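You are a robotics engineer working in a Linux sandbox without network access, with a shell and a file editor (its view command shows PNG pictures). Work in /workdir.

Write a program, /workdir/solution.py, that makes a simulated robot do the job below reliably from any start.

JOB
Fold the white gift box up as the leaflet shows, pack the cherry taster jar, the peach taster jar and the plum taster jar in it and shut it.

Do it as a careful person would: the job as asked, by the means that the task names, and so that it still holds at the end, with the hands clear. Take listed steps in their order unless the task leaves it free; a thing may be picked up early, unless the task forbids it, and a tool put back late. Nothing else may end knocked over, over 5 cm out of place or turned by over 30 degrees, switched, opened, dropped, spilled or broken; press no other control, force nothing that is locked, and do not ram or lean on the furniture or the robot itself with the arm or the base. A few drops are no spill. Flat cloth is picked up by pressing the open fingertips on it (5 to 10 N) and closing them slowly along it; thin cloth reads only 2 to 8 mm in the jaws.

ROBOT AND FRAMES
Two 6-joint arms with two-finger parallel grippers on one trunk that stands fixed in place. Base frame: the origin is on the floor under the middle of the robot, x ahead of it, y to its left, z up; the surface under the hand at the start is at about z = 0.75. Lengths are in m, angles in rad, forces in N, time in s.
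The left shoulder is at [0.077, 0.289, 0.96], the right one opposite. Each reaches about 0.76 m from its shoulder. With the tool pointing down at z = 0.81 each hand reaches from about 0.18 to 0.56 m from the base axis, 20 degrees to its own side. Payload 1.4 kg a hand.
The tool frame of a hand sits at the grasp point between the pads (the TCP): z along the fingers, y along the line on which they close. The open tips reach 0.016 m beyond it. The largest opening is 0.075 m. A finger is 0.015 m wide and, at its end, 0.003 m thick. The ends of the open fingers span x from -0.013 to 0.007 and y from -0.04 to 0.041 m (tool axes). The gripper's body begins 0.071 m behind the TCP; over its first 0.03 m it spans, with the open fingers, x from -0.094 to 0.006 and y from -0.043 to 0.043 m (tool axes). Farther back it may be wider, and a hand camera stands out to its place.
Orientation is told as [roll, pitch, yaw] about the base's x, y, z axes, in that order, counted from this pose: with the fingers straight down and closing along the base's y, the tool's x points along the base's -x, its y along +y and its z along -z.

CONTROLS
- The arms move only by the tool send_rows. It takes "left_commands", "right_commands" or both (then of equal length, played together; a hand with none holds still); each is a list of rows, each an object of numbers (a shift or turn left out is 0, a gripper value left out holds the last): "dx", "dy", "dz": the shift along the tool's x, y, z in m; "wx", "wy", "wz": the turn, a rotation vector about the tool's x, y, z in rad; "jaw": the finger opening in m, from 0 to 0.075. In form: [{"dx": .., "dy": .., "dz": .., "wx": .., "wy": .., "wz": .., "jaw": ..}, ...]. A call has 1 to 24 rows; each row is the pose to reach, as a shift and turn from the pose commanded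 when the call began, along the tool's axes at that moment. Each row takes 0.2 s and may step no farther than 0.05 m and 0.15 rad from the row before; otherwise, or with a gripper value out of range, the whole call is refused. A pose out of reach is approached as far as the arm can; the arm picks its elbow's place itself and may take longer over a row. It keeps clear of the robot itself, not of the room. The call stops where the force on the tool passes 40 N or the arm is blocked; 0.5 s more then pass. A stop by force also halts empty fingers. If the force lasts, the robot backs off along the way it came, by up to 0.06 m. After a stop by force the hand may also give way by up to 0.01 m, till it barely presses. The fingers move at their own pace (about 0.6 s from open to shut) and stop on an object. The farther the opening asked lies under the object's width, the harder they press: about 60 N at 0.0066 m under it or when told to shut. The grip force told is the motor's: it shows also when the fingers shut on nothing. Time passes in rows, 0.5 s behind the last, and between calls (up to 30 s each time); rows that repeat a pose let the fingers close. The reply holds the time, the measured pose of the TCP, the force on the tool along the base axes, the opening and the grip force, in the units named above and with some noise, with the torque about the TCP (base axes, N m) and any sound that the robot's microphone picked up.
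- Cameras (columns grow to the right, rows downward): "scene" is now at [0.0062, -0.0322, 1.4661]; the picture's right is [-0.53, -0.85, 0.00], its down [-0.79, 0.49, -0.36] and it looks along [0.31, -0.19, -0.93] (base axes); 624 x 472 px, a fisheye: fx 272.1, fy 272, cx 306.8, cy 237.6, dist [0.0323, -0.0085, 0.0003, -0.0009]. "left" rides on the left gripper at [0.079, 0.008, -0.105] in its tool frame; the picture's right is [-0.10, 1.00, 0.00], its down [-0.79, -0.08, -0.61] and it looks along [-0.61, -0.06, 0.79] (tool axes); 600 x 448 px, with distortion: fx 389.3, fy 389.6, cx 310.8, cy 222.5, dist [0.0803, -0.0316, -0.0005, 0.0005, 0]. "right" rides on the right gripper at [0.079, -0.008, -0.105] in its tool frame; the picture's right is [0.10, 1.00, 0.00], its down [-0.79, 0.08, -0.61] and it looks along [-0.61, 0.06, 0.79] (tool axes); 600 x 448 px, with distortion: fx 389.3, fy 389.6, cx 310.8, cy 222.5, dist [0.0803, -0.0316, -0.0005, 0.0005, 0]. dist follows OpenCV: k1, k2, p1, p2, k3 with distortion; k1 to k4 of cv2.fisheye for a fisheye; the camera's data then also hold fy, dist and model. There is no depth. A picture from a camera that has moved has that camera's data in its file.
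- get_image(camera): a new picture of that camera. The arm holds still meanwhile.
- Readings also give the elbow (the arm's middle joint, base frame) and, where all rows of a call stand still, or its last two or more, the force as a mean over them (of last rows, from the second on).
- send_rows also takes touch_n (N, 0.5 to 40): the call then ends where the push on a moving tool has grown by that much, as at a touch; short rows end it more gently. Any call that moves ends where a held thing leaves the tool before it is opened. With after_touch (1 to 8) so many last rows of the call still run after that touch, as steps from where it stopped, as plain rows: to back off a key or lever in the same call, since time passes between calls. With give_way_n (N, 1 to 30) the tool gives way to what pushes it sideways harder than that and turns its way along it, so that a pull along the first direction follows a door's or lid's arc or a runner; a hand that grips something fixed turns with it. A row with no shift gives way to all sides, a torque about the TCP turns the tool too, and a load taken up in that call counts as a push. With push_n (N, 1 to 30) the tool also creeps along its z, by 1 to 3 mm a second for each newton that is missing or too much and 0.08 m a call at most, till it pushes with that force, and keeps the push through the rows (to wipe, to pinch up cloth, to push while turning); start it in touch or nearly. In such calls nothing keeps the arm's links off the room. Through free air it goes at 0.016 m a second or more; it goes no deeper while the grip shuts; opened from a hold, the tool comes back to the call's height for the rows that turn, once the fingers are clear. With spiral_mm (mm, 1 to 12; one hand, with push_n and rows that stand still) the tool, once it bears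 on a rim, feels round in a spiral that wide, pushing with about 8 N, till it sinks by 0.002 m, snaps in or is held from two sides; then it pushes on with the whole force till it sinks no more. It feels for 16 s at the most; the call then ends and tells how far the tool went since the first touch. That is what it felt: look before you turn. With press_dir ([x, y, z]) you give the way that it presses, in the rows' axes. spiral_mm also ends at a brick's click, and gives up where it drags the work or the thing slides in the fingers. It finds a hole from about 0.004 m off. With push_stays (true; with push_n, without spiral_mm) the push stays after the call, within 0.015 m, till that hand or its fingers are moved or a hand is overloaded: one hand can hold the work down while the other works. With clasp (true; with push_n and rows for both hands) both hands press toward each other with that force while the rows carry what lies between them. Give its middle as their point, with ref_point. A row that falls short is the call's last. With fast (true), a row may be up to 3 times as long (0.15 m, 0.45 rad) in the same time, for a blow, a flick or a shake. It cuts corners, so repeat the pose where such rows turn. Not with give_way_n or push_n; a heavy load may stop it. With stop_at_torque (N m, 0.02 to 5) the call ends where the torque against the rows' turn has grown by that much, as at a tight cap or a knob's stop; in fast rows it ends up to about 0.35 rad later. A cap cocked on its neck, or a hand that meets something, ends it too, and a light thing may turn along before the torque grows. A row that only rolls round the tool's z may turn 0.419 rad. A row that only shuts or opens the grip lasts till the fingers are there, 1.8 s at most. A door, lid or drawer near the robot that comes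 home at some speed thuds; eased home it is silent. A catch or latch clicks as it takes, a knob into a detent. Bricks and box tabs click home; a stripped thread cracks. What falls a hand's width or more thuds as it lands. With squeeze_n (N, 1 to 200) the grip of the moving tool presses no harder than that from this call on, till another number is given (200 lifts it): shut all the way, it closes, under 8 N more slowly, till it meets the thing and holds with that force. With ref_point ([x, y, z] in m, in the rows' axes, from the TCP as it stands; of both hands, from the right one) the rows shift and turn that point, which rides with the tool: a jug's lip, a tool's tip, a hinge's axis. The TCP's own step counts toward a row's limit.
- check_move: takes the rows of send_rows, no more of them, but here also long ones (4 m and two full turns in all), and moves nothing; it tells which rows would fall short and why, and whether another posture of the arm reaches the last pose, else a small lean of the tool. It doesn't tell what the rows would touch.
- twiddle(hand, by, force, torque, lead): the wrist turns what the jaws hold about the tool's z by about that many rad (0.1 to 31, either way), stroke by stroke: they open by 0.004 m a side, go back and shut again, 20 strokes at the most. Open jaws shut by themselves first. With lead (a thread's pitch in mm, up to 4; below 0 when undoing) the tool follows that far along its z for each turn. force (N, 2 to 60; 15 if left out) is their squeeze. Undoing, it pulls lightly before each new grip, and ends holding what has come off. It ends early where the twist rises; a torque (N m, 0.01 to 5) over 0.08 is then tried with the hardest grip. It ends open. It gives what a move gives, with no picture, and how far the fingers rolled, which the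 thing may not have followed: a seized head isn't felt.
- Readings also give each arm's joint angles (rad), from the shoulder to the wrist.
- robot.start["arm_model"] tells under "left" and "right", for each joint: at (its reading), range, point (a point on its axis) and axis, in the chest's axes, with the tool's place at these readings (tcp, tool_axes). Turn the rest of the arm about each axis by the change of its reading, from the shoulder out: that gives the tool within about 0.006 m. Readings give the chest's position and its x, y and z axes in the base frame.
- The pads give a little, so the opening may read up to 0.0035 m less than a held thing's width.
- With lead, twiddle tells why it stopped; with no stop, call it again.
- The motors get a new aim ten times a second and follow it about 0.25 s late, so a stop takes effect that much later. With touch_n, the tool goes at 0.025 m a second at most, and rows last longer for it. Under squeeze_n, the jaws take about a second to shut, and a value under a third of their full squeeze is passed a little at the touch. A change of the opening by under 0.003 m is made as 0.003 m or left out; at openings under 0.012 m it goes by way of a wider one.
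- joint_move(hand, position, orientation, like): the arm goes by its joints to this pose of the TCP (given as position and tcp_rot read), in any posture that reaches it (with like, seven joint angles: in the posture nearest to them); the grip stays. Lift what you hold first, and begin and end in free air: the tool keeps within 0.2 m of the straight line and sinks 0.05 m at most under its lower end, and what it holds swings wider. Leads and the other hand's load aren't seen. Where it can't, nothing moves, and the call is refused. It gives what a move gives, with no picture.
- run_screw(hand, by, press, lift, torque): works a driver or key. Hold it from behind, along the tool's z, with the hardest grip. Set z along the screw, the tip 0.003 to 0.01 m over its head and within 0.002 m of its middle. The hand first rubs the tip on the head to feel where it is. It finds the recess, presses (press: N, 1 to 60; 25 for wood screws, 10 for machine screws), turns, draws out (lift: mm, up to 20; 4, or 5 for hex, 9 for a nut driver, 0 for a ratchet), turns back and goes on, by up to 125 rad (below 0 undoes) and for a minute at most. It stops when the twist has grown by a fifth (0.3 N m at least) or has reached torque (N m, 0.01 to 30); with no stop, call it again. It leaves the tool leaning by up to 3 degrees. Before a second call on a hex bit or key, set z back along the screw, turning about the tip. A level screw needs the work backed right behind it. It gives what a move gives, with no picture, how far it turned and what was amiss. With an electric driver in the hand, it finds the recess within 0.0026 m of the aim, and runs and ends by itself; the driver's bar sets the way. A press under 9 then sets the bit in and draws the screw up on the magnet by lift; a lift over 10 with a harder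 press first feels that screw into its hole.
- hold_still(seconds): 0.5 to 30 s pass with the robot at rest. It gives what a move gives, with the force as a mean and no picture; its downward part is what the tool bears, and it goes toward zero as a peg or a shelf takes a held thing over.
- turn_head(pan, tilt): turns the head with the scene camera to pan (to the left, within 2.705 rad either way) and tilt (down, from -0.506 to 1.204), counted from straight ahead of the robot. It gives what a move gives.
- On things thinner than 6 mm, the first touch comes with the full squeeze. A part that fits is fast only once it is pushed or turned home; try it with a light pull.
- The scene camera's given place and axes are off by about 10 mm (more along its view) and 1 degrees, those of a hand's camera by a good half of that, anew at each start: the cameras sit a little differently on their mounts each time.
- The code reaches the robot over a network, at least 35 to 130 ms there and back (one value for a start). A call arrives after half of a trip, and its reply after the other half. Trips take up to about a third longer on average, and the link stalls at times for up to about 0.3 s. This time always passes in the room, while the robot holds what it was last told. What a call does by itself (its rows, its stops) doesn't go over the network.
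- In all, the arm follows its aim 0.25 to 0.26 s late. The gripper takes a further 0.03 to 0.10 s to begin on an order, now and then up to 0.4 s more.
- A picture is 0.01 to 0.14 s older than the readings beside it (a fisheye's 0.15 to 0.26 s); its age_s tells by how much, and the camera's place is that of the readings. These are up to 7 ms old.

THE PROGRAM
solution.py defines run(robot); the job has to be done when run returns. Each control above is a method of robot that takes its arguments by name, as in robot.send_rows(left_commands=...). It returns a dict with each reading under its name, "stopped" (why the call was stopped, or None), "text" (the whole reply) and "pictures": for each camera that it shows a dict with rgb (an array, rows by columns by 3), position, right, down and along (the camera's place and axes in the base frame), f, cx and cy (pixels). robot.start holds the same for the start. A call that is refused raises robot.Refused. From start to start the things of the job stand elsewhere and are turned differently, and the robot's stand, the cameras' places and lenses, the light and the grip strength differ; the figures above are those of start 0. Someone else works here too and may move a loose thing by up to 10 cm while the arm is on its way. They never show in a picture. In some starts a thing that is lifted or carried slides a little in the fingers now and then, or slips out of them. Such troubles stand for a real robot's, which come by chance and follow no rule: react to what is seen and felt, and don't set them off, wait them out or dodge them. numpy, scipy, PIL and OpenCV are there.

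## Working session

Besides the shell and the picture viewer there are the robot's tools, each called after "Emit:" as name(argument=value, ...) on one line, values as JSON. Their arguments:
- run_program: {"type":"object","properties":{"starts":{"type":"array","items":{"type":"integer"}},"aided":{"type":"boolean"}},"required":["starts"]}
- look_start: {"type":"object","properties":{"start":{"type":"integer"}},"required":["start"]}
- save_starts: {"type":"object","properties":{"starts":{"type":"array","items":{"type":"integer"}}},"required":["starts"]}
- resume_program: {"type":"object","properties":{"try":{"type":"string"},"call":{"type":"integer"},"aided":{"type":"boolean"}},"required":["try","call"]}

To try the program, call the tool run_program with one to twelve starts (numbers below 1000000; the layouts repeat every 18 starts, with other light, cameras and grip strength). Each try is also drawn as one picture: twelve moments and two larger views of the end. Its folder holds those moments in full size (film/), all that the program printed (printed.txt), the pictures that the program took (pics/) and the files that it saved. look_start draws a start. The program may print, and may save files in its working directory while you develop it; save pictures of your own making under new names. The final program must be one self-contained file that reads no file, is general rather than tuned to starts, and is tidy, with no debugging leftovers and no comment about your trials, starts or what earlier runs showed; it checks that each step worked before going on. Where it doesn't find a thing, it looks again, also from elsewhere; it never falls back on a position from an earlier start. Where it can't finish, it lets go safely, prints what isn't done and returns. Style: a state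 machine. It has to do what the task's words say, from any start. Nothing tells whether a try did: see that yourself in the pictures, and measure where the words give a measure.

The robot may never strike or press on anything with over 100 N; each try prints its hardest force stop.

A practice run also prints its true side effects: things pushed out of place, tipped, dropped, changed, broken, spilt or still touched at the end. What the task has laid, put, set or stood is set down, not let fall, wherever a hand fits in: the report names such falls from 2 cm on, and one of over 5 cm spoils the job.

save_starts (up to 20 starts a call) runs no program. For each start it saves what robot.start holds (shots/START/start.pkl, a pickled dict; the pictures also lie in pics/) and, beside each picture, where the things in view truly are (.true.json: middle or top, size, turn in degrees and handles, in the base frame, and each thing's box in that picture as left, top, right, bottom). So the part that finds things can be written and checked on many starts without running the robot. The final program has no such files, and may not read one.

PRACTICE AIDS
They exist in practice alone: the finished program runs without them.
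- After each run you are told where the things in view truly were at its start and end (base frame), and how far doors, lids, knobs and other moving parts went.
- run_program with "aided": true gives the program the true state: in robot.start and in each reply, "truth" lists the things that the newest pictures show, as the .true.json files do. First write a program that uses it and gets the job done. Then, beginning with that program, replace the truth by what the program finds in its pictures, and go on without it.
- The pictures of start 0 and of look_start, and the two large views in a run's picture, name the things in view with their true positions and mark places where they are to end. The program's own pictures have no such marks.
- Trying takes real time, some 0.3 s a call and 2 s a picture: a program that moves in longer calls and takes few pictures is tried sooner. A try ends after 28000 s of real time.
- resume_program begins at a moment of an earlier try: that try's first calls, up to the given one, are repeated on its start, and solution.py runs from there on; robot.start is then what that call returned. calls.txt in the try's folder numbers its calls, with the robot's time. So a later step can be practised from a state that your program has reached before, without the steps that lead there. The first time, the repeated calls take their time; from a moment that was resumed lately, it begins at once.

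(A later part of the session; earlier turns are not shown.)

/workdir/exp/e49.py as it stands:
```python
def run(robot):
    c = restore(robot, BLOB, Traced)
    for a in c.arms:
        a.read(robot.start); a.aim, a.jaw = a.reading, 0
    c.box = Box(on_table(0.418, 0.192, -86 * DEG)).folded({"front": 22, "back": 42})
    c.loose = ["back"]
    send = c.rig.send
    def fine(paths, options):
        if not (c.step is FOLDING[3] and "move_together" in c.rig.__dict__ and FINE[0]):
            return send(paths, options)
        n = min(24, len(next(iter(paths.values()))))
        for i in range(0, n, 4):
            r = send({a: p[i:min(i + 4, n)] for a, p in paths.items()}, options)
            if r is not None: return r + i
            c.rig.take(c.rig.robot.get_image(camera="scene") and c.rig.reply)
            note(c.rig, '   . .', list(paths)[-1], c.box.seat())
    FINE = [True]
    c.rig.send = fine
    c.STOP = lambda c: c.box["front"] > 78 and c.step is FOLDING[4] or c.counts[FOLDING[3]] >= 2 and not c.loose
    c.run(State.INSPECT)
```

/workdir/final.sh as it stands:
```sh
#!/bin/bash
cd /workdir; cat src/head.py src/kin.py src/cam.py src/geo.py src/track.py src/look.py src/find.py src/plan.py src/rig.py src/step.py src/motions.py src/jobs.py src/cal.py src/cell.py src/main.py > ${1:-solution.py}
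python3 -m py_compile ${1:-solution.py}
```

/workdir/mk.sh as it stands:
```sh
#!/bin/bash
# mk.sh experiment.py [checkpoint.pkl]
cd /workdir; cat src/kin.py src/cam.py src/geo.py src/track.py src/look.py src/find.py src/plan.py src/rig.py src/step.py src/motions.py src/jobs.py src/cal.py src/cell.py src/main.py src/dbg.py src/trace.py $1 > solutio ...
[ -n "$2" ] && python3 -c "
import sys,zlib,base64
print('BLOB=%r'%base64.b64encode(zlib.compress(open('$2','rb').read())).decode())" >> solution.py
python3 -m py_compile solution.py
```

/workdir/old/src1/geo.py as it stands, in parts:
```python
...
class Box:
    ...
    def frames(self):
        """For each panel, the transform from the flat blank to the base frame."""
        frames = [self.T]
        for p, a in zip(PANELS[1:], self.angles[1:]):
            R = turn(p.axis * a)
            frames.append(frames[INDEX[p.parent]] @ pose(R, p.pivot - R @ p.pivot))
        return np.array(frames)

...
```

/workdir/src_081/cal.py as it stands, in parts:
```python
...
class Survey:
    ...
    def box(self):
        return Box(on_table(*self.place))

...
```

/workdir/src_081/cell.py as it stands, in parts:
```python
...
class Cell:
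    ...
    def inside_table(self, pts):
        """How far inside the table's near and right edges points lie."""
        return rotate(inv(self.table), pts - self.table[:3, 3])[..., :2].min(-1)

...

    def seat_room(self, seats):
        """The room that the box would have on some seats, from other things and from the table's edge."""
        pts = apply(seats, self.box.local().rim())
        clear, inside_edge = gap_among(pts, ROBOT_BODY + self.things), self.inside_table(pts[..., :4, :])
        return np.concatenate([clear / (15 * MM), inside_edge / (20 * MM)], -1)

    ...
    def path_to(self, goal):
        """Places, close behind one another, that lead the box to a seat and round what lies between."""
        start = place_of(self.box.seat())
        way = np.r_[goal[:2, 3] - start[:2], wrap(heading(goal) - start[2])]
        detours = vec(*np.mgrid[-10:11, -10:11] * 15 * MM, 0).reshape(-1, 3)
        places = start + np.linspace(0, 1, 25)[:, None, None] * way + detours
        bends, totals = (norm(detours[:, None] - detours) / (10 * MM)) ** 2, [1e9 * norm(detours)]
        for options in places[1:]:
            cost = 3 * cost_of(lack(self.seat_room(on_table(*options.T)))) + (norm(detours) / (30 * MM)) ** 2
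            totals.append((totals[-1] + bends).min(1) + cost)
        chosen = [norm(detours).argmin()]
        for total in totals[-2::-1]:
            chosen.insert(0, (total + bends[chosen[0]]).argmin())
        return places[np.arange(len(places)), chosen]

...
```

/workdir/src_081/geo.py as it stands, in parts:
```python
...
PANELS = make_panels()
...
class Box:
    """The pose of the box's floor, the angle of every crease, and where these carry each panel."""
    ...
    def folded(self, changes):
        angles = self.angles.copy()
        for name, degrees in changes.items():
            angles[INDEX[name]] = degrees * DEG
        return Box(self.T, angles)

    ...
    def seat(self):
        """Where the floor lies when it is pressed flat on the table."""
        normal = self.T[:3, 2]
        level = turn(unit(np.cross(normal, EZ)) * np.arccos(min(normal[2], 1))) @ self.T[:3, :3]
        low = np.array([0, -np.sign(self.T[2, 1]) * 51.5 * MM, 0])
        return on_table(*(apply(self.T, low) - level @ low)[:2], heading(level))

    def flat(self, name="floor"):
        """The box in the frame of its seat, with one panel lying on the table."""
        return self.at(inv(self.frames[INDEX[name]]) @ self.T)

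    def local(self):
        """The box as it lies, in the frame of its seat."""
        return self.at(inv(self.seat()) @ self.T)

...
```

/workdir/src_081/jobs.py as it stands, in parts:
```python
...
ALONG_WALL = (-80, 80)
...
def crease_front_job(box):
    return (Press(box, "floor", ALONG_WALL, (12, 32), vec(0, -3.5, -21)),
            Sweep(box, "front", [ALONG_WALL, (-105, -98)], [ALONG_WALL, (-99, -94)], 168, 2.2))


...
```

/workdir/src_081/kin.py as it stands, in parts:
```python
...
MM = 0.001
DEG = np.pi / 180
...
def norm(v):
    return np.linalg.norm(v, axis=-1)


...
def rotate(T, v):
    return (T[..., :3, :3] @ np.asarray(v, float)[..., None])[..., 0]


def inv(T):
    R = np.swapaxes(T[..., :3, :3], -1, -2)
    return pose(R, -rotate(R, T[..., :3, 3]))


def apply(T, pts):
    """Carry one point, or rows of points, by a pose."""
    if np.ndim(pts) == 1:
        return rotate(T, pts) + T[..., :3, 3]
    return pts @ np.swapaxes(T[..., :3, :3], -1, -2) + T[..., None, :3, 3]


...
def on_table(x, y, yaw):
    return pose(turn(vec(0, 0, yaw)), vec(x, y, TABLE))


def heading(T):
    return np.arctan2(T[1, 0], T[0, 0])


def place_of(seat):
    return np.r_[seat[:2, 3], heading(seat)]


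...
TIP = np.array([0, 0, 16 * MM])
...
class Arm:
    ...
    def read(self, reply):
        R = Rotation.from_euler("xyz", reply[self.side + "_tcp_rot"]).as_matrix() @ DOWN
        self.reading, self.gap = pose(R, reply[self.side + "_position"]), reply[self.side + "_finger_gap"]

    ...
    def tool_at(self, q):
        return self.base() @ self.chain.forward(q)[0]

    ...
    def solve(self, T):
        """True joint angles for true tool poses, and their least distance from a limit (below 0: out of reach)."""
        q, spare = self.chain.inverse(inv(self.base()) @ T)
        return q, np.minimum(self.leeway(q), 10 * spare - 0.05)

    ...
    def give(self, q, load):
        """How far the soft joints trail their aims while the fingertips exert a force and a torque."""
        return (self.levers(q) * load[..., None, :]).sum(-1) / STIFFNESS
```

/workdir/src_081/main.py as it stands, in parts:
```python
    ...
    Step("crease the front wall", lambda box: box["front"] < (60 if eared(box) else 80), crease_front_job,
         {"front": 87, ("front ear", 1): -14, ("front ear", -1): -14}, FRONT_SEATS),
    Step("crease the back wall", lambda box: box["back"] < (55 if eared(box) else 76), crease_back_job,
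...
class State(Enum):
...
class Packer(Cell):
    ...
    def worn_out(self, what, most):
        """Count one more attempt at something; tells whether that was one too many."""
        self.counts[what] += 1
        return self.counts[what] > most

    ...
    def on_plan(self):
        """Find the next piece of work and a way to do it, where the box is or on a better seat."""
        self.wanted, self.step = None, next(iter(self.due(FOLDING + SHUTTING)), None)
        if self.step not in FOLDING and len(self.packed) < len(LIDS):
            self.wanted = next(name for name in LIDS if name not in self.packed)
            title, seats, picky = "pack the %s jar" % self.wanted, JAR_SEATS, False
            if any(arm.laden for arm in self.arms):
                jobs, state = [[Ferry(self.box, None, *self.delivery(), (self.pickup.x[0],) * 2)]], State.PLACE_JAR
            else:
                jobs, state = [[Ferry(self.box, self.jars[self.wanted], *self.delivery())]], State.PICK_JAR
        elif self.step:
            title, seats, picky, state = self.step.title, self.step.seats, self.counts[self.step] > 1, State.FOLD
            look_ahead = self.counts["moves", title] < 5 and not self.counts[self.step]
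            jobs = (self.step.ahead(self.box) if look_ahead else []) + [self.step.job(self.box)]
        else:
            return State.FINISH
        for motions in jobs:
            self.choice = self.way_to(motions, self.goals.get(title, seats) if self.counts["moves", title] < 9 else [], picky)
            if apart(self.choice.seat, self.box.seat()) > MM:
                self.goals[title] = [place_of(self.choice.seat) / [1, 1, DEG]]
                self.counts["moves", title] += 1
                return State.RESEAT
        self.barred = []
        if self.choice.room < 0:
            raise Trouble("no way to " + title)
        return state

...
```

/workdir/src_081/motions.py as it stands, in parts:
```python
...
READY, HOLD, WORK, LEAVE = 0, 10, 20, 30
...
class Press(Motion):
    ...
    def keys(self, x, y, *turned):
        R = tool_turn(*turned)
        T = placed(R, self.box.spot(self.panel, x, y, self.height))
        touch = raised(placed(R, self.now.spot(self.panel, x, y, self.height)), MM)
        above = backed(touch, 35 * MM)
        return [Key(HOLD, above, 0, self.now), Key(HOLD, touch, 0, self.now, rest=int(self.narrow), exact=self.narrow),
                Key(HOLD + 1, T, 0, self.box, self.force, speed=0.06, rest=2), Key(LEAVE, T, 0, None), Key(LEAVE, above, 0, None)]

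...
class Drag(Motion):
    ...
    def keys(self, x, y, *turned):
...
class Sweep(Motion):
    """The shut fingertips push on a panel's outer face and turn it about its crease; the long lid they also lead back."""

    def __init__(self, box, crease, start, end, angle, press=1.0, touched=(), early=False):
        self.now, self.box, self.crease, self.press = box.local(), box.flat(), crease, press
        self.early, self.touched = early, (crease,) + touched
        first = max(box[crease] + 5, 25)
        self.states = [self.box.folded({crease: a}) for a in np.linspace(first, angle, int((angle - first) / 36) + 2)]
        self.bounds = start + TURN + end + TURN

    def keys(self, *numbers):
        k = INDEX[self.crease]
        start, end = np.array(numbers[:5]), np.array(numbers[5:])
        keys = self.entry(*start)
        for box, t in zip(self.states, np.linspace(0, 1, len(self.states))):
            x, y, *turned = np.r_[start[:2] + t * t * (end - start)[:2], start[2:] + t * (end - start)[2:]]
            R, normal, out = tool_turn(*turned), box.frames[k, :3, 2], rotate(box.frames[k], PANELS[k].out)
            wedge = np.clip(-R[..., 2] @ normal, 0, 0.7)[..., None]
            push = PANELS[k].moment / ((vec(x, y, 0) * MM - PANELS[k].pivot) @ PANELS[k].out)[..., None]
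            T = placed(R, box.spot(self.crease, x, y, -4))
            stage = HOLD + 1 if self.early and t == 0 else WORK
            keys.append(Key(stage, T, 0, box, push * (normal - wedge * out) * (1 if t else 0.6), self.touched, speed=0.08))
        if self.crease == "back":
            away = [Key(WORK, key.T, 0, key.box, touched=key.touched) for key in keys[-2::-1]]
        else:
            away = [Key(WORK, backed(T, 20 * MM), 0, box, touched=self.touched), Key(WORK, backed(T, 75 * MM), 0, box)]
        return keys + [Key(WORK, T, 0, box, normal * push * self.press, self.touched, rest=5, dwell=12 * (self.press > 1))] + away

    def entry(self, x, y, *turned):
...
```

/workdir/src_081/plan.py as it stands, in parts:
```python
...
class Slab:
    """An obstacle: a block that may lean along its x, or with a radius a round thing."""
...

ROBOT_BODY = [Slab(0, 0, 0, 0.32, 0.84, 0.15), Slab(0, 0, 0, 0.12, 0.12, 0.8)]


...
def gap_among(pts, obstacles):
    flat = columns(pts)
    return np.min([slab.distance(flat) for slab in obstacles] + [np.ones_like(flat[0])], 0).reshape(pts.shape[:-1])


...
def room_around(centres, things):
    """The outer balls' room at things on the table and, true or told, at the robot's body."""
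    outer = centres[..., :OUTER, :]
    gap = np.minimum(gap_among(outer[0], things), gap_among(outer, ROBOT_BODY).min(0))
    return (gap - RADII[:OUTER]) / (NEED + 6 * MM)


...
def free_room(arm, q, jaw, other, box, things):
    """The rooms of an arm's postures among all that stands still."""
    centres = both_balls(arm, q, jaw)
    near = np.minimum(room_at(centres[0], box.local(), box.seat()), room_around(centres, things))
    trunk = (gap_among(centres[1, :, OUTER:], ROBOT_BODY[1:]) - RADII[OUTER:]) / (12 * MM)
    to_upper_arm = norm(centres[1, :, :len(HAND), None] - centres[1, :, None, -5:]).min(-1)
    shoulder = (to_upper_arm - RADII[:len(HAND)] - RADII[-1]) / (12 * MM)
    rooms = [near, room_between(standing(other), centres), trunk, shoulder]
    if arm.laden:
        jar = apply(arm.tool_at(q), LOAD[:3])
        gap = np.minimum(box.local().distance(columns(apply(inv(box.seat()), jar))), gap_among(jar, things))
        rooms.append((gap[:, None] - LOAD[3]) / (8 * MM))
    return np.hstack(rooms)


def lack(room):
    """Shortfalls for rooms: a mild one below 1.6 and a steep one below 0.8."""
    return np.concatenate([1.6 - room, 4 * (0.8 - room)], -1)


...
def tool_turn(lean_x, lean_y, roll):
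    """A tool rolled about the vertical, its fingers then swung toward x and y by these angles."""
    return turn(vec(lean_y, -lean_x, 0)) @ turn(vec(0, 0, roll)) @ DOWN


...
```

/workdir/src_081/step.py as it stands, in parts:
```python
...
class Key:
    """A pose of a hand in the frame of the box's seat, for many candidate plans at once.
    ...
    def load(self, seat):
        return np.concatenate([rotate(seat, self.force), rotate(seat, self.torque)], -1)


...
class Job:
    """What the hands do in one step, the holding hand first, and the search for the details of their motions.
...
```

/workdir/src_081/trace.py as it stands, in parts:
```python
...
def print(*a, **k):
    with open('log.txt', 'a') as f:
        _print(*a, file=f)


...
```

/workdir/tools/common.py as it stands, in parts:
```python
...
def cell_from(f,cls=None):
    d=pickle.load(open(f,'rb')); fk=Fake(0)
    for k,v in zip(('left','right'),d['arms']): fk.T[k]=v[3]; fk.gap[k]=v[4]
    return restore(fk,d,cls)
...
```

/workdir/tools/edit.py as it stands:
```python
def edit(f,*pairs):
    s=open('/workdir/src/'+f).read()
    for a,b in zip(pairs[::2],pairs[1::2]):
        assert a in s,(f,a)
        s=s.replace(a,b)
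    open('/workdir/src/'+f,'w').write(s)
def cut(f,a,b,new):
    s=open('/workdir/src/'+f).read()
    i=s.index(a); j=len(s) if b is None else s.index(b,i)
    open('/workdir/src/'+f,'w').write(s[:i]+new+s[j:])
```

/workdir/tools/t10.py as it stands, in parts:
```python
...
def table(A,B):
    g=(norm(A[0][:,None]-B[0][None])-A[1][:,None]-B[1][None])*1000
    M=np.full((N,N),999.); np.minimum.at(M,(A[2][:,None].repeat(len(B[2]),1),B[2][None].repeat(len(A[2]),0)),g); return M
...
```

```bash
cd /workdir; cat > tools/sweepgive.py <<'EOF'
exec(open('/workdir/tools/common.py').read())
def show(c,x,arms,front=25):
    c.box=Box(on_table(*x[-3:])).folded({"front":front,"back":42})
    job=Job(c,*crease_front_job(c.box)); keys=job.keys(np.array(x,float))[1]; arm=arms[1]; seat=c.box.seat(); out=[]
    for k in keys:
        if norm(k.force)>0:
            q=arm.solve(seat@k.T)[0]; g=arm.give(q,k.load(seat))
            d=rotate(inv(seat),apply(arm.tool_at(q+g),TIP)-apply(arm.tool_at(q),TIP)); F=k.box.frames[1]
            out.append('%d:n%d o%d(f%.0f,%.0f)'%(k.box['front'],1000*d@F[:3,2],1000*d@rotate(F,PANELS[1].out),k.force@F[:3,2],k.force@rotate(F,PANELS[1].out)))
    print(arm.side[0],x[-3:],' '.join(out))
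c=cell_from('/workdir/runs/083_start111/cp53.pkl')
for l in """l -.86 17 .14 -.30 3.38 24 -105 -.53 .50 3.24 80 -99 -.24 .05 3.65 .42 .19 -1.52
l -2.25 19 .38 -.06 1.01 24 -105 -.63 .52 2.62 80 -99 -.07 .20 1.26 .42 .19 -1.51
l -53 28 0.00 -0.18 0.12 -54 -100 0.02 0.75 -0.56 -55 -96 -0.03 0.61 -0.49 0.38 0.09 0.47
l -35 19 -0.05 -0.04 0.44 -33 -104 0.27 0.55 -0.28 -46 -98 0.11 0.74 -0.25 0.40 0.02 0.28
l 43 29 -0.14 -0.23 -0.08 46 -101 0.32 0.59 -0.33 26 -98 -0.00 0.55 -0.20 0.40 0.04 0.34
r 71 22 -0.02 -0.18 3.07 71 -102 0.22 0.60 -3.03 59 -97 0.13 0.96 -3.15 0.40 0.12 -2.73
l -71 26 -0.05 -0.24 -0.03 -71 -100 0.25 0.84 0.50 -73 -94 0.06 0.61 -0.04 0.41 0.00 -0.04""".split('\n'):
    w=l.split(); show(c,[float(v) for v in w[1:]],c.arms if w[0]=='l' else c.arms[::-1])
EOF
python3 tools/sweepgive.py; for f in runs/0[78]*/log.txt; do n=$(grep -c "FOLD.*crease the front" $f); [ $n -gt 0 ] && echo -n "$(basename $(dirname $f)):$n "; done
```

```text
r [0.42, 0.19, -1.52] 29:n37 o-8(f4,-2) 64:n55 o15(f6,-0) 99:n37 o22(f7,-0) 133:n22 o8(f7,-0) 168:n25 o-11(f7,-0) 168:n54 o-27(f16,-0)
r [0.42, 0.19, -1.51] 29:n40 o-8(f4,-1) 64:n60 o14(f6,0) 99:n42 o21(f7,-0) 133:n27 o11(f7,-0) 168:n27 o-7(f7,-0) 168:n58 o-17(f16,-0)
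r [0.38, 0.09, 0.47] 29:n24 o-4(f4,-1) 64:n35 o10(f7,0) 99:n22 o11(f7,-0) 133:n15 o-1(f7,-0) 168:n25 o-14(f8,-0) 168:n54 o-33(f17,-0)
r [0.4, 0.02, 0.28] 29:n21 o-8(f4,-2) 64:n33 o7(f7,0) 99:n20 o12(f7,-0) 133:n12 o-1(f7,-0) 168:n22 o-15(f7,-0) 168:n47 o-34(f16,-0)
r [0.4, 0.04, 0.34] 29:n27 o-9(f4,-2) 64:n43 o8(f7,0) 99:n30 o12(f7,-0) 133:n20 o1(f7,-0) 168:n27 o-13(f7,-0) 168:n59 o-29(f16,-0)
l [0.4, 0.12, -2.73] 29:n18 o-5(f4,-2) 64:n27 o9(f7,0) 99:n12 o12(f7,-0) 133:n5 o-3(f7,-0) 168:n19 o-15(f8,-0) 168:n41 o-37(f17,-0)
r [0.41, 0.0, -0.04] 29:n22 o-4(f4,-1) 64:n36 o13(f7,0) 99:n19 o19(f7,-0) 133:n7 o2(f8,-0) 168:n18 o-20(f8,-0) 168:n38 o-47(f18,-0)
074_start12:1 074_start3:1 074_start4:2 074_start8:1 075_start18:1 075_start24:1 075_start27:1 075_start28:1 076_start23:1 076_start25:2 076_start32:1 080_start67:1 080_start69:1 080_start70:1 080_start71:1 083_start111:1 083_start126:1 083_start129:1 084_start111:2 
```

```bash
cd /workdir; for f in runs/0[78]*/log.txt; do awk -v r=$(basename $(dirname $f)) '/-- /{on=/FOLD.*raise the front/} on && /   \. / {a[++n]=$0} END{best="";m=0; for(i=1;i<=n;i++){ if (match(a[i],/F=[0-9]+/)) {v=substr(a[i],RSTART+2,RLENGTH-2)+0; if(v>m){m=v;best=a[i]}}} if(m>0) print r, best}' $f; done | cut -c1-120; grep -n "def push" -A8 src/kin.py src/dbg.py
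```

```text
074_start12 381    . r 72,-59,53 F -1,4,2 g0 | F=81 B=9 (412 59 y16 t0)
074_start3 373    . r -50,-66,53 F 0,3,2 g0 | F=76 B=9 (391 42 y-5 t0)
074_start4 366    . r 59,-61,49 F -1,4,2 g0 | F=79 B=11 (400 34 y21 t0)
074_start8 310    . r -79,-67,46 F -1,3,3 g0 | F=78 B=9 (376 100 y24 t0)
075_start18 234    . r -79,-67,47 F 0,5,2 g0 ft18/6 | F=74 B=8 (423 79 y39 t0)
075_start24 247    . l -25,-68,49 F 0,4,3 g0 ft6/18 | F=71 B=10 (406 79 y-151 t0)
075_start27 714    . r -37,-66,46 F -1,4,3 g0 ft20/5 | F=72 B=11 (392 180 y42 t0)
075_start28 538    . r -79,-63,52 F 0,4,2 g0 ft16/7 | F=79 B=8 (393 176 y9 t0)
076_start23 299    . r -79,-62,55 F 0,3,3 g0 ft16/5 | F=80 B=8 (421 126 y-7 t0)
076_start25 201    . r -26,-66,53 F 0,4,2 g0 ft16/9 | F=76 B=9 (417 14 y-27 t0)
076_start32 361    . r 29,-65,51 F -1,2,2 g0 ft17/4 | F=76 B=8 (429 104 y-18 t0)
080_start67 416    . r -58,-66,48 F -1,4,3 g0 ft17/6 | F=71 B=10 (398 199 y30 t0)
080_start69 395    . r 31,-64,52 F 0,3,3 g0 ft18/5 | F=75 B=12 (422 112 y-11 t0)
080_start70 306    . r 71,-65,51 F 0,4,2 g0 ft19/11 | F=75 B=9 (404 139 y1 t0)
080_start71 356    . r -27,-66,48 F -1,3,2 g0 ft15/6 | F=73 B=8 (403 157 y17 t0)
083_start111 246    . r 29,-59,62 F 0,2,2 g0 ft17/6 | F=81 B=8 (399 123 y-21 t0)
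083_start126 230    . r -33,-62,52 F 0,4,2 g0 ft17/5 | F=76 B=9 (409 112 y26 t0)
083_start129 233    . r 36,-66,51 F 0,3,3 g0 ft18/4 | F=76 B=8 (414 138 y-14 t0)
src/dbg.py:130:def push(self):
src/dbg.py-131-    """The force that the fingertips exert, from how far the joints trail their aims."""
src/dbg.py-132-    q = self.chain.inverse(self.reading)[0]
src/dbg.py-133-    trust = 1 / np.array([0.6, 0.8, 0.6, 0.1, 0.1, 0.1])
src/dbg.py-134-    torque = STIFFNESS * (self.chain.inverse(self.aim)[0] - q)
src/dbg.py-135-    return np.linalg.lstsq(self.levers(q)[:, :3] * trust[:, None], torque * trust, rcond=None)[0]
src/dbg.py-136-
src/dbg.py-137-
src/dbg.py-138-Arm.push = push
```

```bash
cd /workdir; cat > /tmp/ed.py <<'EOF'
exec(open('/workdir/tools/edit.py').read())
edit('motions.py',
'''    """The shut fingertips push on a panel's outer face and turn it about its crease; the long lid they also lead back."""

    def __init__(self, box, crease, start, end, angle, press=1.0, touched=(), early=False):
        self.now, self.box, self.crease, self.press = box.local(), box.flat(), crease, press
        self.early, self.touched = early, (crease,) + touched
''',
'''    """The shut fingertips push on a panel's outer face and turn it about its crease; the long lid they also lead back.

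    They ask for shares of the crease's moment at the outset, on the way, on arrival and at rest. What a soft crease doesn't
    take up of these lets them run ahead, toward the panel's edge, so they may dip toward the crease on the way.
    """

    def __init__(self, box, crease, start, end, angle, shares=(0.6, 1, 1, 1), dip=0, touched=(), early=False):
        self.now, self.box, self.crease, self.shares = box.local(), box.flat(), crease, shares
        self.dip, self.early, self.touched = dip, early, (crease,) + touched
''',
'''            R, normal, out = tool_turn(*turned), box.frames[k, :3, 2], rotate(box.frames[k], PANELS[k].out)
''',
'''            y, share = y + self.dip * np.sin(np.pi * t), np.interp(t, (0, 0.3, 1), self.shares[:3])
            R, normal, out = tool_turn(*turned), box.frames[k, :3, 2], rotate(box.frames[k], PANELS[k].out)
''',
'''push * (normal - wedge * out) * (1 if t else 0.6), self.touched''','''share * push * (normal - wedge * out), self.touched''',
'''        return keys + [Key(WORK, T, 0, box, normal * push * self.press, self.touched, rest=5, dwell=12 * (self.press > 1))] + away
''',
'''        press = self.shares[3]
        return keys + [Key(WORK, T, 0, box, press * push * normal, self.touched, rest=5, dwell=12 * (press > 1))] + away
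''')
edit('jobs.py','''[ALONG_WALL, (-99, -94)], 168, 2.2))''','''[ALONG_WALL, (-99, -94)], 168, (0.3, 0.5, 0.9, 2.2), 6))''')
edit('cell.py',
'''    def seat_room(self, seats):
        """The room that the box would have on some seats, from other things and from the table's edge."""
        pts = apply(seats, self.box.local().rim())
        clear, inside_edge = gap_among(pts, ROBOT_BODY + self.things), self.inside_table(pts[..., :4, :])
''',
'''    def seat_room(self, seats, passing=False):
        """The room that the box would have on some seats, from other things and from the table's edge.

        A flat blank may pass under the beam that bears the arms.
        """
        rim = self.box.local().rim()
        pts, body = apply(seats, rim), [TRUNK] if passing and rim[:, 2].max() < UNDER_BEAM else [BEAM, TRUNK]
        clear, inside_edge = gap_among(pts, body + self.things), self.inside_table(pts[..., :4, :])
''',
'''lack(self.seat_room(on_table(*options.T)))''','''lack(self.seat_room(on_table(*options.T), passing=True))''')
edit('plan.py','''ROBOT_BODY = [Slab(0, 0, 0, 0.32, 0.84, 0.15), Slab(0, 0, 0, 0.12, 0.12, 0.8)]
''','''BEAM, TRUNK = Slab(0, 0, 0, 0.32, 0.84, 0.15), Slab(0, 0, 0, 0.13, 0.13, 0.8)
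UNDER_BEAM = 28 * MM
''','gap_among(outer, ROBOT_BODY)','gap_among(outer, [BEAM, TRUNK])','ROBOT_BODY[1:]','[TRUNK]')
edit('main.py',
'''        if self.choice.room < 0:
            raise Trouble''','''        if self.choice.room < 0:
            self.goals, self.counts["moves", title] = {}, 0
            raise Trouble''')
EOF
python3 /tmp/ed.py; grep -n ROBOT_BODY src/*.py tools/*.py; sed -n 110,210p src/plan.py; python3 tools/sweepgive.py
```

```text
        rooms.append((gap[:, None] - LOAD[3]) / (8 * MM))
    return np.hstack(rooms)


def lack(room):
    """Shortfalls for rooms: a mild one below 1.6 and a steep one below 0.8."""
    return np.concatenate([1.6 - room, 4 * (0.8 - room)], -1)


def cost_of(shortfalls):
    return (np.maximum(shortfalls, 0) ** 2).sum(-1)


def newton_step(value, slope, damping, least, most):
    """The bounded, damped step that does most for linearised shortfalls."""
    near = value > -0.3 * abs(slope).sum(1)
    value, slope = value[near], slope[near]
    step, held = np.zeros(len(least)), np.zeros(len(least), bool)
    for share in (1, 0.6, 0.6, 0.6, 0.5, 0.5):
        active = value + slope @ step > 0
        pull = slope[active].T @ (value + slope @ step)[active] + damping * step
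        held = ((step <= least) & (pull > 0)) | ((step >= most) & (pull < 0))
        curvature = slope[active].T @ slope[active] + np.diag(damping + 1e9 * held)
        step = np.clip(step - share * np.linalg.solve(curvature, pull), least, most)
    return step


def descend(shortfalls, x, lo, hi, rounds):
    """Lower the cost from each row of x; every round goes on with only so many of the best."""
    span = hi - lo
    probes = np.vstack([np.zeros(len(span)), np.diag(span)[span > 0] * 1e-3])
    tries = [dict(cost=np.inf, next=row, damping=1.0) for row in x]
    for count in rounds:
        tries = sorted(tries, key=lambda t: t["cost"])[:count]
        values = shortfalls(np.vstack([t["next"] + probes for t in tries])).reshape(len(tries), len(probes), -1)
        for t, value in zip(tries, values):
            cost = cost_of(value[0])
            t["damping"] *= 0.5 if cost < t["cost"] else 5
            if cost < t["cost"]:
                t.update(cost=cost, x=t["next"], value=value[0], slope=(value[1:] - value[0]).T / 1e-3)
            least, most = ((bound - t["x"])[span > 0] / span[span > 0] for bound in (lo, hi))
            step = newton_step(t["value"], t["slope"], t["damping"] * (20 * t["cost"] + 5), least, most)
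            t["next"] = t["x"] + step @ probes[1:] / 1e-3
    best = min(tries, key=lambda t: t["cost"])
    return best["x"], best["cost"]


JOINT_WEIGHTS = np.array([2, 2, 2, 1, 1, 0.7])


def route(arm, goal, jaw, other, box, things):
    """Three legs that lead an arm through free air to a goal, with more room the farther from both ends; or None.

    The fingers change their opening on the middle leg.
    """
    ends, gaps = np.array([arm.q, goal]), np.array([arm.gap, max(arm.gap, jaw), arm.gap if arm.laden else jaw])

    def judge(vias, count=10):
        stops = np.concatenate([np.tile(ends[0], (len(vias), 1, 1)), vias.reshape(-1, 2, 6), np.tile(goal, (len(vias), 1, 1))], 1)
        legs = np.diff(stops, axis=1)
        q = (stops[:, :-1, None] + np.linspace(0, 1, count + 1)[1:, None] * legs[:, :, None]).reshape(-1, 6)
        room = free_room(arm, q, np.tile(np.repeat(gaps, count), len(vias)), other, box, things)
        margin = np.minimum(0.06 * norm((q - ends[:, None]) * JOINT_WEIGHTS).min(0), 25 * MM)
        wanting = (margin[:, None] - (room[:, :OUTER] - 1) * NEED) / (8 * MM)
        tight = np.c_[2 * lack(room), 0.3 * (4 - room), wanting].reshape(len(vias), -1)
        length = (legs * JOINT_WEIGHTS).reshape(len(vias), -1)
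        return np.c_[tight, length, -length], tight.max(), room.min()

    lo, hi = np.tile(arm.chain.lo + 0.15, 2), np.tile(arm.chain.hi - 0.15, 2)
    least = min(0.4, free_room(arm, ends, gaps[::2], other, box, things).min() - 0.3)
    vias = straight = (np.array([[2, 1], [1, 2]]) @ ends).ravel() / 3
    for spread, tolerated in ((0.3, 0.3), (0.7, 2.5), (1.2, np.inf), (None, np.inf)):
        _, tight, room = judge(vias[None], 40)
        if tight < tolerated and room > least:
            return np.vstack([vias.reshape(2, 6), goal])
        if spread:
            tries = np.clip(np.vstack([vias, straight + spread * RANDOM.normal(size=(40, 12))]), lo, hi)
            vias = descend(lambda x: judge(x)[0], tries[np.argsort(cost_of(judge(tries)[0]))], lo, hi, [3] * 2 + [1] * 5)[0]


def tool_turn(lean_x, lean_y, roll):
    """A tool rolled about the vertical, its fingers then swung toward x and y by these angles."""
    return turn(vec(lean_y, -lean_x, 0)) @ turn(vec(0, 0, roll)) @ DOWN


def placed(R, p, point=TIP):
    """The tool pose that has a point of the tool at p."""
    return pose(R, p - rotate(R, point))


def backed(T, distance):
    return shifted(T, -np.asarray(distance)[..., None] * T[..., :3, 2])


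GAZE = unit([-0.42, 0, 0.91])


def viewpoints(arm, target, distance, count):
    """Random reachable postures whose camera has the target in the clear part of its picture."""
    R = tool_turn(*RANDOM.uniform(-1.1, 1.1, (2, count)), RANDOM.uniform(-np.pi, np.pi, count))
    q, leeway = arm.solve(placed(R, target, arm.mount[:3, 3] + GAZE * RANDOM.uniform(*distance, (count, 1))))
r [0.42, 0.19, -1.52] 29:n18 o-4(f2,-1) 64:n28 o7(f3,-0) 99:n26 o15(f5,-0) 133:n18 o7(f6,-0) 168:n23 o-10(f7,-0) 168:n54 o-27(f16,-0)
r [0.42, 0.19, -1.51] 29:n19 o-4(f2,-1) 64:n30 o6(f3,0) 99:n30 o14(f5,-0) 133:n23 o9(f6,-0) 168:n24 o-6(f7,-0) 168:n58 o-17(f16,-0)
r [0.38, 0.09, 0.47] 29:n12 o-2(f2,-1) 64:n18 o5(f4,0) 99:n15 o8(f5,-0) 133:n13 o-1(f6,-0) 168:n23 o-13(f7,-0) 168:n54 o-33(f17,-0)
r [0.4, 0.02, 0.28] 29:n10 o-4(f2,-1) 64:n17 o3(f3,0) 99:n14 o8(f5,-0) 133:n9 o0(f6,-0) 168:n20 o-13(f7,-0) 168:n47 o-34(f16,-0)
r [0.4, 0.04, 0.34] 29:n13 o-4(f2,-1) 64:n22 o3(f4,0) 99:n21 o8(f5,-0) 133:n17 o1(f6,-0) 168:n24 o-11(f7,-0) 168:n59 o-29(f16,-0)
l [0.4, 0.12, -2.73] 29:n9 o-3(f2,-1) 64:n14 o4(f3,0) 99:n8 o8(f5,-0) 133:n4 o-2(f6,-0) 168:n17 o-14(f7,-0) 168:n41 o-37(f17,-0)
r [0.41, 0.0, -0.04] 29:n11 o-2(f2,-0) 64:n18 o6(f4,0) 99:n13 o13(f5,-0) 133:n6 o1(f6,-0) 168:n17 o-18(f7,-0) 168:n38 o-47(f18,-0)
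```

```bash
cd /workdir; cat > /tmp/ed.py <<'EOF'
exec(open('/workdir/tools/edit.py').read())
edit('main.py',
'''            look_ahead = self.counts["moves", title] < 5 and not self.counts[self.step]
''','''            if self.counts[self.step] == self.step.tries - 2 and not self.worn_out(("changes", title), 1):
                self.barred, self.goals = [self.box.seat()], {}
            look_ahead = self.counts["moves", title] < 5 and not self.counts[self.step]
''',
'''        """Find the next piece of work and a way to do it, where the box is or on a better seat."""
''','''        """Find the next piece of work and a way to do it, where the box is or on a better seat.

        The last two tries at a step are made on another seat.
        """
''')
EOF
python3 /tmp/ed.py; cat > /tmp/t139.py <<'EOF'
import sys; sys.argv=sys.argv[:1]
exec(open('/workdir/tools/ideal.py').read())
VERBOSE=0
c=cell_from('/workdir/runs/083_start139/cp54.pkl',Ideal); c.real=False; c.log=[]
print(place_of(c.box.seat())/[1,1,DEG], c.leaflet.seat[:2,3], c.leaflet.half, c.table[:2,3], heading(c.table)/DEG)
for g in ((0.40,0.11,20),(0.39,0.12,-150)):
    print((c.path_to(on_table(g[0],g[1],g[2]*DEG))/[1,1,DEG])[::3].T)
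c.run(State.PLAN); print(' '.join(c.log))
EOF
(OMP_NUM_THREADS=1 timeout 500 python3 /tmp/t139.py &  OMP_NUM_THREADS=1 timeout 500 python3 tools/ideal.py 13 14; wait); ./mk.sh exp/e49.py runs/083_start111/cp53.pkl
```

```text
[  0.335   0.128 -67.201] [0.706 0.067] [0.1  0.21] [ 0.178 -0.468] -1.4999999999426912
[[  0.335   0.328   0.336   0.344   0.352   0.36    0.354   0.362   0.4  ]
 [  0.128   0.126   0.123   0.121   0.119   0.117   0.114   0.112   0.11 ]
 [-67.201 -56.301 -45.401 -34.501 -23.6   -12.7    -1.8     9.1    20.   ]]
[[   0.335    0.311    0.318    0.31     0.317    0.324    0.331    0.353    0.39 ]
 [   0.128    0.142    0.141    0.14     0.124    0.123    0.122    0.121    0.12 ]
 [ -67.201  -77.551  -87.901  -98.251 -108.6   -118.95  -129.3   -139.65  -150.   ]]
The box is folded, packed and shut.
>(0.35,0.12,-11)~ >(0.39,0.12,30) B:l0/1.6 F:l2/0.8 B:r2/0.9 F:l1/1.3 >(0.48,0.12,68) B:r2/0.8 >(0.42,0.20,37)~ >(0.40,0.18,-79) rfe:l21/0.7 rbe:l26/0.5 >(0.37,0.12,-97) lfe:r12/1.0 lbe:r34/0.6 rO:r0/1.2 lO:l0/1.2 >(0.38,0.11,-74) rO:l7/0.8 >(0.41,-0.02,-82) lO:r8/0.7 >(0.40,0.02,-123) jar:r5/0.8 jar:r6/0.7 jar:r5/0.8 >(0.40,0.00,-87) rW:l2/1.1 lW:r3/1.2 >(0.43,-0.01,-97) TK:l1/1.2 TK:r1/1.5 >(0.37,0.00,-77) rW:l12/1.1 lW:r10/1.2 L:l1/1.6
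The box is folded, packed and shut.
== 13 157s moves 15 sim 0: >(0.34,0.13,-9)~ >(0.38,0.15,33) B:l1/1.6 F:l3/0.8 B:r9/0.5 F:l1/1.3 >(0.47,0.14,66) B:r5/0.7 >(0.40,0.22,34)~ >(0.38,0.16,-72) rfe:l22/0.9 rbe:l26/0.6 >(0.37,0.12,-96) lfe:r13/0.8 >(0.38,0.17,139)~ >(0.38,0.14,112) lbe:l12/0.8 rO:l0/1.9 >(0.38,0.12,-118)~ lO:l3/0.5 >(0.38,0.10,-76) rO:l7/0.7 >(0.41,-0.02,-84) lO:r8/0.7 >(0.40,0.03,-123) jar:r5/0.8 jar:r6/0.7 jar:r5/0.8 >(0.40,0.00,-87) rW:l2/1.1 lW:r3/1.2 >(0.42,-0.01,-96) TK:l1/1.2 TK:r1/1.5 >(0.37,0.01,-75) rW:l12/1.1 lW:r10/1.2 L:l1/1.6
The box is folded, packed and shut.
== 14 115s moves 10 sim 0: >(0.35,0.10,-36)~ >(0.40,0.10,19) B:l0/1.7 F:l2/0.9 B:r5/0.6 F:l1/1.2 >(0.41,0.07,-12) B:l5/0.6 >(0.38,0.08,-66) rfe:l18/0.6 rbe:l27/0.6 >(0.36,0.07,-90) lfe:r35/0.8 lbe:r24/0.7 rO:r0/1.6 lO:l0/1.4 rO:l15/0.7 >(0.40,-0.04,-85) lO:r8/0.7 >(0.40,0.02,-124) jar:r5/0.8 jar:r6/0.7 jar:r5/0.8 >(0.41,0.00,-89) rW:l2/1.1 lW:r5/1.3 >(0.42,-0.01,-96) TK:l1/1.2 TK:r1/1.5 >(0.37,0.01,-75) rW:l12/1.0 lW:r11/1.0 L:l1/1.6
```

Emit:
resume_program(try="082_start111", call=171, aided=true)

```text
start 111: the program ran to its end; ended at 496 s after 50 calls; force stops 0; side effects: none; picture: runs/085_start111/film.png
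truly, at the start (base frame, m): white gift box middle [0.393, 0.142, 0.751], turned -56.0 degrees; cherry taster jar middle [0.543, -0.19, 0.773], turned 86.0 degrees; white gift box inside top [0.396, 0.145, 0.753], turned -56.0 degrees; peach taster jar middle [0.463, -0.185, 0.773], turned 86.0 degrees; plum taster jar middle [0.383, -0.18, 0.773], turned 86.0 degrees; white gift box front wall middle [0.325, 0.097, 0.751], turned to 0.0 degrees (shut 90.0, open 0.0); white gift box left front ear middle [0.263, 0.19, 0.751], turned to -0.0 degrees (shut 90.0, open 0.0); white gift box left outer wall middle [0.324, 0.245, 0.751], turned to -0.0 degrees (shut 90.0, open 0.0); white gift box left wall top middle [0.305, 0.273, 0.751], turned to -0.0 degrees (shut 90.0, open 0.0); white gift box right front ear middle [0.389, 0.004, 0.751], turned to -0.0 degrees (shut 90.0, open 0.0); white gift box left inner wall middle [0.286, 0.3, 0.751], turned to -0.0 degrees (shut 90.0, open 0.0); white gift box back wall middle [0.461, 0.188, 0.751], turned to -0.0 degrees (shut 90.0, open 0.0); white gift box left back ear middle [0.397, 0.281, 0.751], turned to 0.0 degrees (shut 90.0, open 0.0); white gift box right outer wall middle [0.462, 0.04, 0.751], turned to -0.0 degrees (shut 90.0, open 0.0); white gift box right wall top middle [0.481, 0.012, 0.751], turned to -0.0 degrees (shut 90.0, open 0.0); white gift box right back ear middle [0.523, 0.094, 0.751], turned to 0.0 degrees (shut 90.0, open 0.0)
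truly, at the end (base frame, m): white gift box middle [0.418, 0.192, 0.751], turned -86.0 degrees; cherry taster jar middle [0.543, -0.19, 0.773], turned 86.0 degrees; white gift box inside top [0.422, 0.193, 0.753], turned -86.0 degrees; peach taster jar middle [0.463, -0.185, 0.773], turned 86.0 degrees; plum taster jar middle [0.383, -0.18, 0.773], turned 86.0 degrees; white gift box left front ear middle [0.348, 0.295, 0.782], turned to -42.1 degrees (shut 90.0, open 0.0); white gift box left wall top middle [0.409, 0.35, 0.752], turned to 0.5 degrees (shut 90.0, open 0.0); white gift box left outer wall middle [0.411, 0.316, 0.752], turned to 0.0 degrees (shut 90.0, open 0.0); white gift box left inner wall middle [0.407, 0.383, 0.752], turned to 0.1 degrees (shut 90.0, open 0.0); white gift box left back ear middle [0.485, 0.309, 0.771], turned to -1.4 degrees (shut 90.0, open 0.0); white gift box right inner wall middle [0.43, 0.002, 0.752], turned to -0.3 degrees (shut 90.0, open 0.0); white gift box left lid wing middle [0.546, 0.305, 0.825], turned to -1.3 degrees (shut 90.0, open 0.0); white gift box right wall top middle [0.428, 0.035, 0.752], turned to -0.3 degrees (shut 90.0, open 0.0); white gift box right back ear middle [0.498, 0.085, 0.771], turned to 0.1 degrees (shut 90.0, open 0.0); white gift box right lid wing middle [0.559, 0.097, 0.825], turned to -1.4 degrees (shut 90.0, open 0.0); white gift box right outer wall middle [0.426, 0.068, 0.752], turned to 0.3 degrees (shut 90.0, open 0.0)
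truly, parts that move: white gift box front wall turns from 90 (shut) to 0 (open) degrees: 0 at the start, 0 to 160 on the way, 95.6 at the end; white gift box left front ear turns from 90 (shut) to 0 (open) degrees: -0 at the start, -74.8 to 0.9 on the way, -42.1 at the end; white gift box left outer wall turns from 90 (shut) to 0 (open) degrees: -0 at the start, -0 to 0.8 on the way, 0 at the end; white gift box left wall top turns from 90 (shut) to 0 (open) degrees: -0 at the start, -0 to 0.5 on the way, 0.5 at the end; white gift box right front ear turns from 90 (shut) to 0 (open) degrees: -0 at the start, -74.8 to -0 on the way, -38.2 at the end; white gift box left inner wall turns from 90 (shut) to 0 (open) degrees: -0 at the start, -0 to 0.1 on the way, 0.1 at the end; white gift box back wall turns from 90 (shut) to 0 (open) degrees: -0 at the start, -0 to 42 on the way, 42 at the end; white gift box left back ear turns from 90 (shut) to 0 (open) degrees: 0 at the start, -1.4 to 0 on the way, -1.4 at the end
END 495 ['crease the back wall', 'fold the right front ear in'] troubles 0 crashes 0
```

```bash
cd /workdir; W=200 python3 tools/log.py 085 111 -v | tail -32; for f in runs/0[78]*/log.txt; do awk -v r=$(basename $(dirname $f)) '/-- /{on=/FOLD.*crease the front/} on && /   \. / {a[++n]=$0} END{if(n>2) {print r, a[n-2]; print "      ", a[n]}}' $f; done | sed 's/ft[0-9/]* //' | cut -c1-130
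```

```text
444 -- FOLD n59 crease front wall
450 do Press+Sweep l -5.33 19 .39 -.09 .87 26 -105 -.60 .48 -3.01 80 -99 -.36 -.11 -2.69 .42 .19 -1.52
452    . . l -11,23,13 F 1,0,-2 g0 ft2/1 | F=27 B=42 (418 192 y-87 t0)
452    . l -11,23,13 F 1,0,-2 g0 ft2/1 | F=27 B=42 (418 192 y-87 t0)
453    . . l -13,16,2 F 1,-2,-12 g0 ft12/2 | F=27 B=42 (418 192 y-87 t0)
455    . . l -14,15,1 F 0,-3,-19 g0 ft19/1 | F=27 B=42 (418 192 y-87 t0)
455    . l -14,15,1 F 0,-3,-19 g0 ft19/1 | F=27 B=42 (418 192 y-87 t0)
457    . . r 138,45,187 F -1,2,-1 g0 ft19/4 | F=27 B=42 (418 192 y-87 t0)
459    . . r 74,-47,106 F 0,0,-1 g0 ft19/6 | F=27 B=42 (418 192 y-87 t0)
460    . . r 52,-129,51 F -1,1,-3 g0 ft20/5 | F=27 B=42 (418 192 y-87 t0)
462    . . r 24,-102,19 F -1,1,-1 g0 ft19/3 | F=28 B=42 (418 192 y-87 t0)
463    . . r 25,-74,47 F 0,2,0 g0 ft19/9 | F=66 B=42 (418 192 y-87 t0)
465    . . r 35,-38,52 F 1,3,-1 g0 ft19/8 | F=107 B=42 (418 192 y-87 t0)
467    . . r 59,-15,36 F 1,3,-7 g0 ft19/10 | F=138 B=42 lfe=-6 rfe=-6 (418 192 y-87 t0)
468    . . r 59,-14,35 F 2,3,-8 g0 ft18/10 | F=140 B=42 lfe=-11 rfe=-11 (418 192 y-87 t0)
468    . r 59,-14,35 F 2,3,-8 g0 ft18/10 | F=140 B=42 lfe=-11 rfe=-11 (418 192 y-87 t0)
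469    . . r 61,-12,27 F 1,4,-16 g0 ft19/14 | F=147 B=42 lfe=-28 rfe=-28 (418 192 y-87 t0)
471    . . r 61,-11,26 F 2,4,-15 g0 ft19/14 | F=148 B=42 lfe=-33 rfe=-33 (418 192 y-87 t0)
484    . r 62,-7,17 F 2,3,-13 g0 ft19/13 | F=160 B=42 lfe=-75 rfe=-75 (418 192 y-87 t0)
485    . . r 75,-15,32 F 2,1,1 g0 ft19/13 | F=145 B=42 lfe=-42 rfe=-42 (418 192 y-87 t0)
486    . . r 104,-1,84 F 1,0,1 g0 ft19/4 | F=96 B=42 lfe=-42 rfe=-38 (418 192 y-86 t0)
486    . r 104,-1,84 F 1,0,1 g0 ft19/4 | F=96 B=42 lfe=-42 rfe=-38 (418 192 y-86 t0)
488    . . l -10,20,8 F 0,0,0 g0 ft8/3 | F=96 B=42 lfe=-42 rfe=-38 (418 192 y-86 t0)
489    . . l -20,20,37 F 0,0,2 g0 ft7/2 | F=96 B=42 lfe=-42 rfe=-38 (418 192 y-86 t0)
489    . l -20,20,37 F 0,0,2 g0 ft7/2 | F=96 B=42 lfe=-42 rfe=-38 (418 192 y-86 t0)
489 -- INSPECT n97
489 L.87 F=64 (.420 .194 y-87) E2,2 F-31 rfe+38 lfe+42
495 L.75 F=95 rfe=-38 lfe=-43 (.422 .193 y-87) E4,1 
495 -- PLAN n103
495 P crease back wall: r 8 .73 cpu 3 -> (.46 .08 -138)
Not done: crease back wall; fold right front ear in; fold right back ear in; fold left front ear in; fold left back ear in; raise right side wall; raise left side wall; roll right side wall over; roll
495 END ['crease back wall', 'fold right front ear in', 'fold right back ear in', 'fold left front ear in', 'fold left back ear in', 'raise right side wall', 'raise left side wall', 'roll right side w
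074_start12 470    . r -54,-11,15 F 0,4,-17 g0 | F=160 B=37 lfe=-76 rfe=-76 (419 52 y10 t0)
       474    . l -53,44,41 F 0,1,1 g0 | F=96 B=36 lfe=-43 (419 52 y10 t0)
074_start3 493    . r -35,-10,15 F 0,3,-15 g0 | F=160 B=49 lfe=-75 rfe=-75 (424 7 y25 t0)
       497    . l -23,27,45 F 0,0,2 g0 | F=98 B=49 lfe=-42 rfe=-42 (424 7 y25 t1)
074_start4 505    . r -44,-6,14 F 0,3,-16 g0 | F=161 B=44 lfe=-77 rfe=-77 (431 -10 y35 t0)
       509    . l -38,44,54 F 0,0,1 g0 | F=96 B=44 lfe=-44 (431 -10 y35 t0)
074_start8 434    . r -79,-8,15 F 1,3,-16 g0 | F=160 B=50 lfe=-76 rfe=-76 (392 61 y23 t0)
       437    . l -75,25,41 F 0,0,1 g0 | F=96 B=50 lfe=-41 rfe=-43 (392 61 y23 t0)
075_start18 320    . r -56,-9,15 F -1,3,-15 g0 | F=160 B=50 lfe=-76 rfe=-76 (417 80 y42 t0)
       324    . l -51,30,41 F 0,0,1 g0 | F=96 B=50 lfe=-42 (417 80 y42 t0)
075_start24 341    . l 53,-9,16 F 1,5,-17 g0 | F=160 B=52 lfe=-76 rfe=-76 (413 78 y-146 t0)
       345    . r 65,24,37 F 0,1,2 g0 | F=96 B=52 lfe=-44 rfe=-44 (413 78 y-146 t0)
075_start27 853    . r -79,-10,16 F 0,4,-17 g0 | F=160 B=51 lfe=-76 rfe=-76 (389 63 y36 t0)
       857    . l -73,25,41 F 1,0,1 g0 | F=96 B=51 lfe=-41 (389 63 y36 t0)
075_start28 679    . r -77,-8,16 F 0,3,-17 g0 | F=160 B=51 lfe=-76 rfe=-76 (396 88 y31 t0)
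       683    . l -76,35,39 F 0,1,2 g0 | F=96 B=51 lfe=-43 (396 88 y31 t0)
076_start23 690    . r -50,1,20 F -2,2,-13 g0 | F=160 B=49 lfe=-74 rfe=-74 (411 126 y32 t0)
       693    . l -36,34,39 F 0,1,2 g0 | F=96 B=49 lfe=-42 (411 126 y32 t0)
076_start25 582    . r 39,4,19 F 1,0,-13 g0 | F=161 B=53 lfe=-77 rfe=-77 (363 96 y-101 t0)
       586    . l -42,17,39 F 0,0,2 g0 | F=96 B=53 lfe=-44 rfe=-44 (363 96 y-101 t0)
076_start32 498    . r 32,3,17 F 0,1,-14 g0 | F=160 B=50 lfe=-75 rfe=-75 (396 44 y22 t0)
       502    . l 29,33,40 F 0,0,1 g0 | F=96 B=50 lfe=-42 rfe=-42 (396 44 y22 t0)
080_start67 580    . r -60,-13,13 F 2,5,-17 g0 | F=159 B=49 lfe=-71 rfe=-71 (389 88 y27 t0)
       584    . l -55,36,41 F 0,0,1 g0 | F=94 B=49 lfe=-37 rfe=-37 (389 88 y27 t0)
080_start69 557    . r -37,-9,15 F -1,4,-15 g0 | F=160 B=50 lfe=-74 rfe=-74 (402 26 y16 t0)
       560    . l -35,21,41 F 0,0,1 g0 | F=96 B=50 lfe=-42 rfe=-42 (402 26 y16 t0)
080_start70 440    . r -55,-8,16 F 1,4,-15 g0 | F=160 B=50 lfe=-76 rfe=-76 (405 56 y24 t0)
       443    . l -57,26,41 F 0,0,1 g0 | F=96 B=50 lfe=-43 rfe=-43 (405 56 y24 t0)
080_start71 484    . r -41,-8,15 F 0,3,-16 g0 | F=160 B=51 lfe=-75 rfe=-75 (405 77 y22 t0)
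       487    . l -42,37,39 F 0,1,2 g0 | F=96 B=51 lfe=-42 rfe=-42 (405 77 y22 t0)
083_start111 373    . r 37,0,16 F -1,1,-14 g0 | F=160 B=51 lfe=-74 rfe=-74 (397 34 y20 t0)
       377    . l 46,39,40 F 0,0,2 g0 | F=96 B=51 lfe=-42 rfe=-42 (397 34 y20 t0)
083_start126 469    . l 58,-11,15 F 0,6,-16 g0 | F=160 B=50 lfe=-76 rfe=-76 (398 117 y-157 t0)
       473    . r 72,26,39 F 0,0,1 g0 | F=96 B=50 lfe=-43 rfe=-43 (398 117 y-157 t0)
083_start129 361    . r -73,-8,17 F 1,3,-17 g0 | F=160 B=51 lfe=-75 rfe=-75 (400 0 y-2 t0)
       364    . l -71,35,41 F 0,0,1 g0 | F=96 B=51 lfe=-43 (400 0 y-2 t0)
084_start111 550    . . l -7,18,7 F 0,0,0 g0 | F=40 B=42 (418 192 y-87 t0)
       551    . l -17,20,40 F 0,0,1 g0 | F=40 B=42 (418 192 y-87 t0)
085_start111 488    . . l -10,20,8 F 0,0,0 g0 | F=96 B=42 lfe=-42 rfe=-38 (418 192 y-86 t0)
       489    . l -20,20,37 F 0,0,2 g0 | F=96 B=42 lfe=-42 rfe=-38 (418 192 y-86 t0)
```

```bash
cd /workdir; cat > /tmp/ed.py <<'EOF'
exec(open('/workdir/tools/edit.py').read())
edit('main.py','''{"front": 87, ("front ear", 1): -14, ("front ear", -1): -14}''','''{"front": 95, ("front ear", 1): -40, ("front ear", -1): -40}''')
EOF
python3 /tmp/ed.py; ./mk.sh exp/e46.py; cp -r src src_086
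```

```text
(no output)
```

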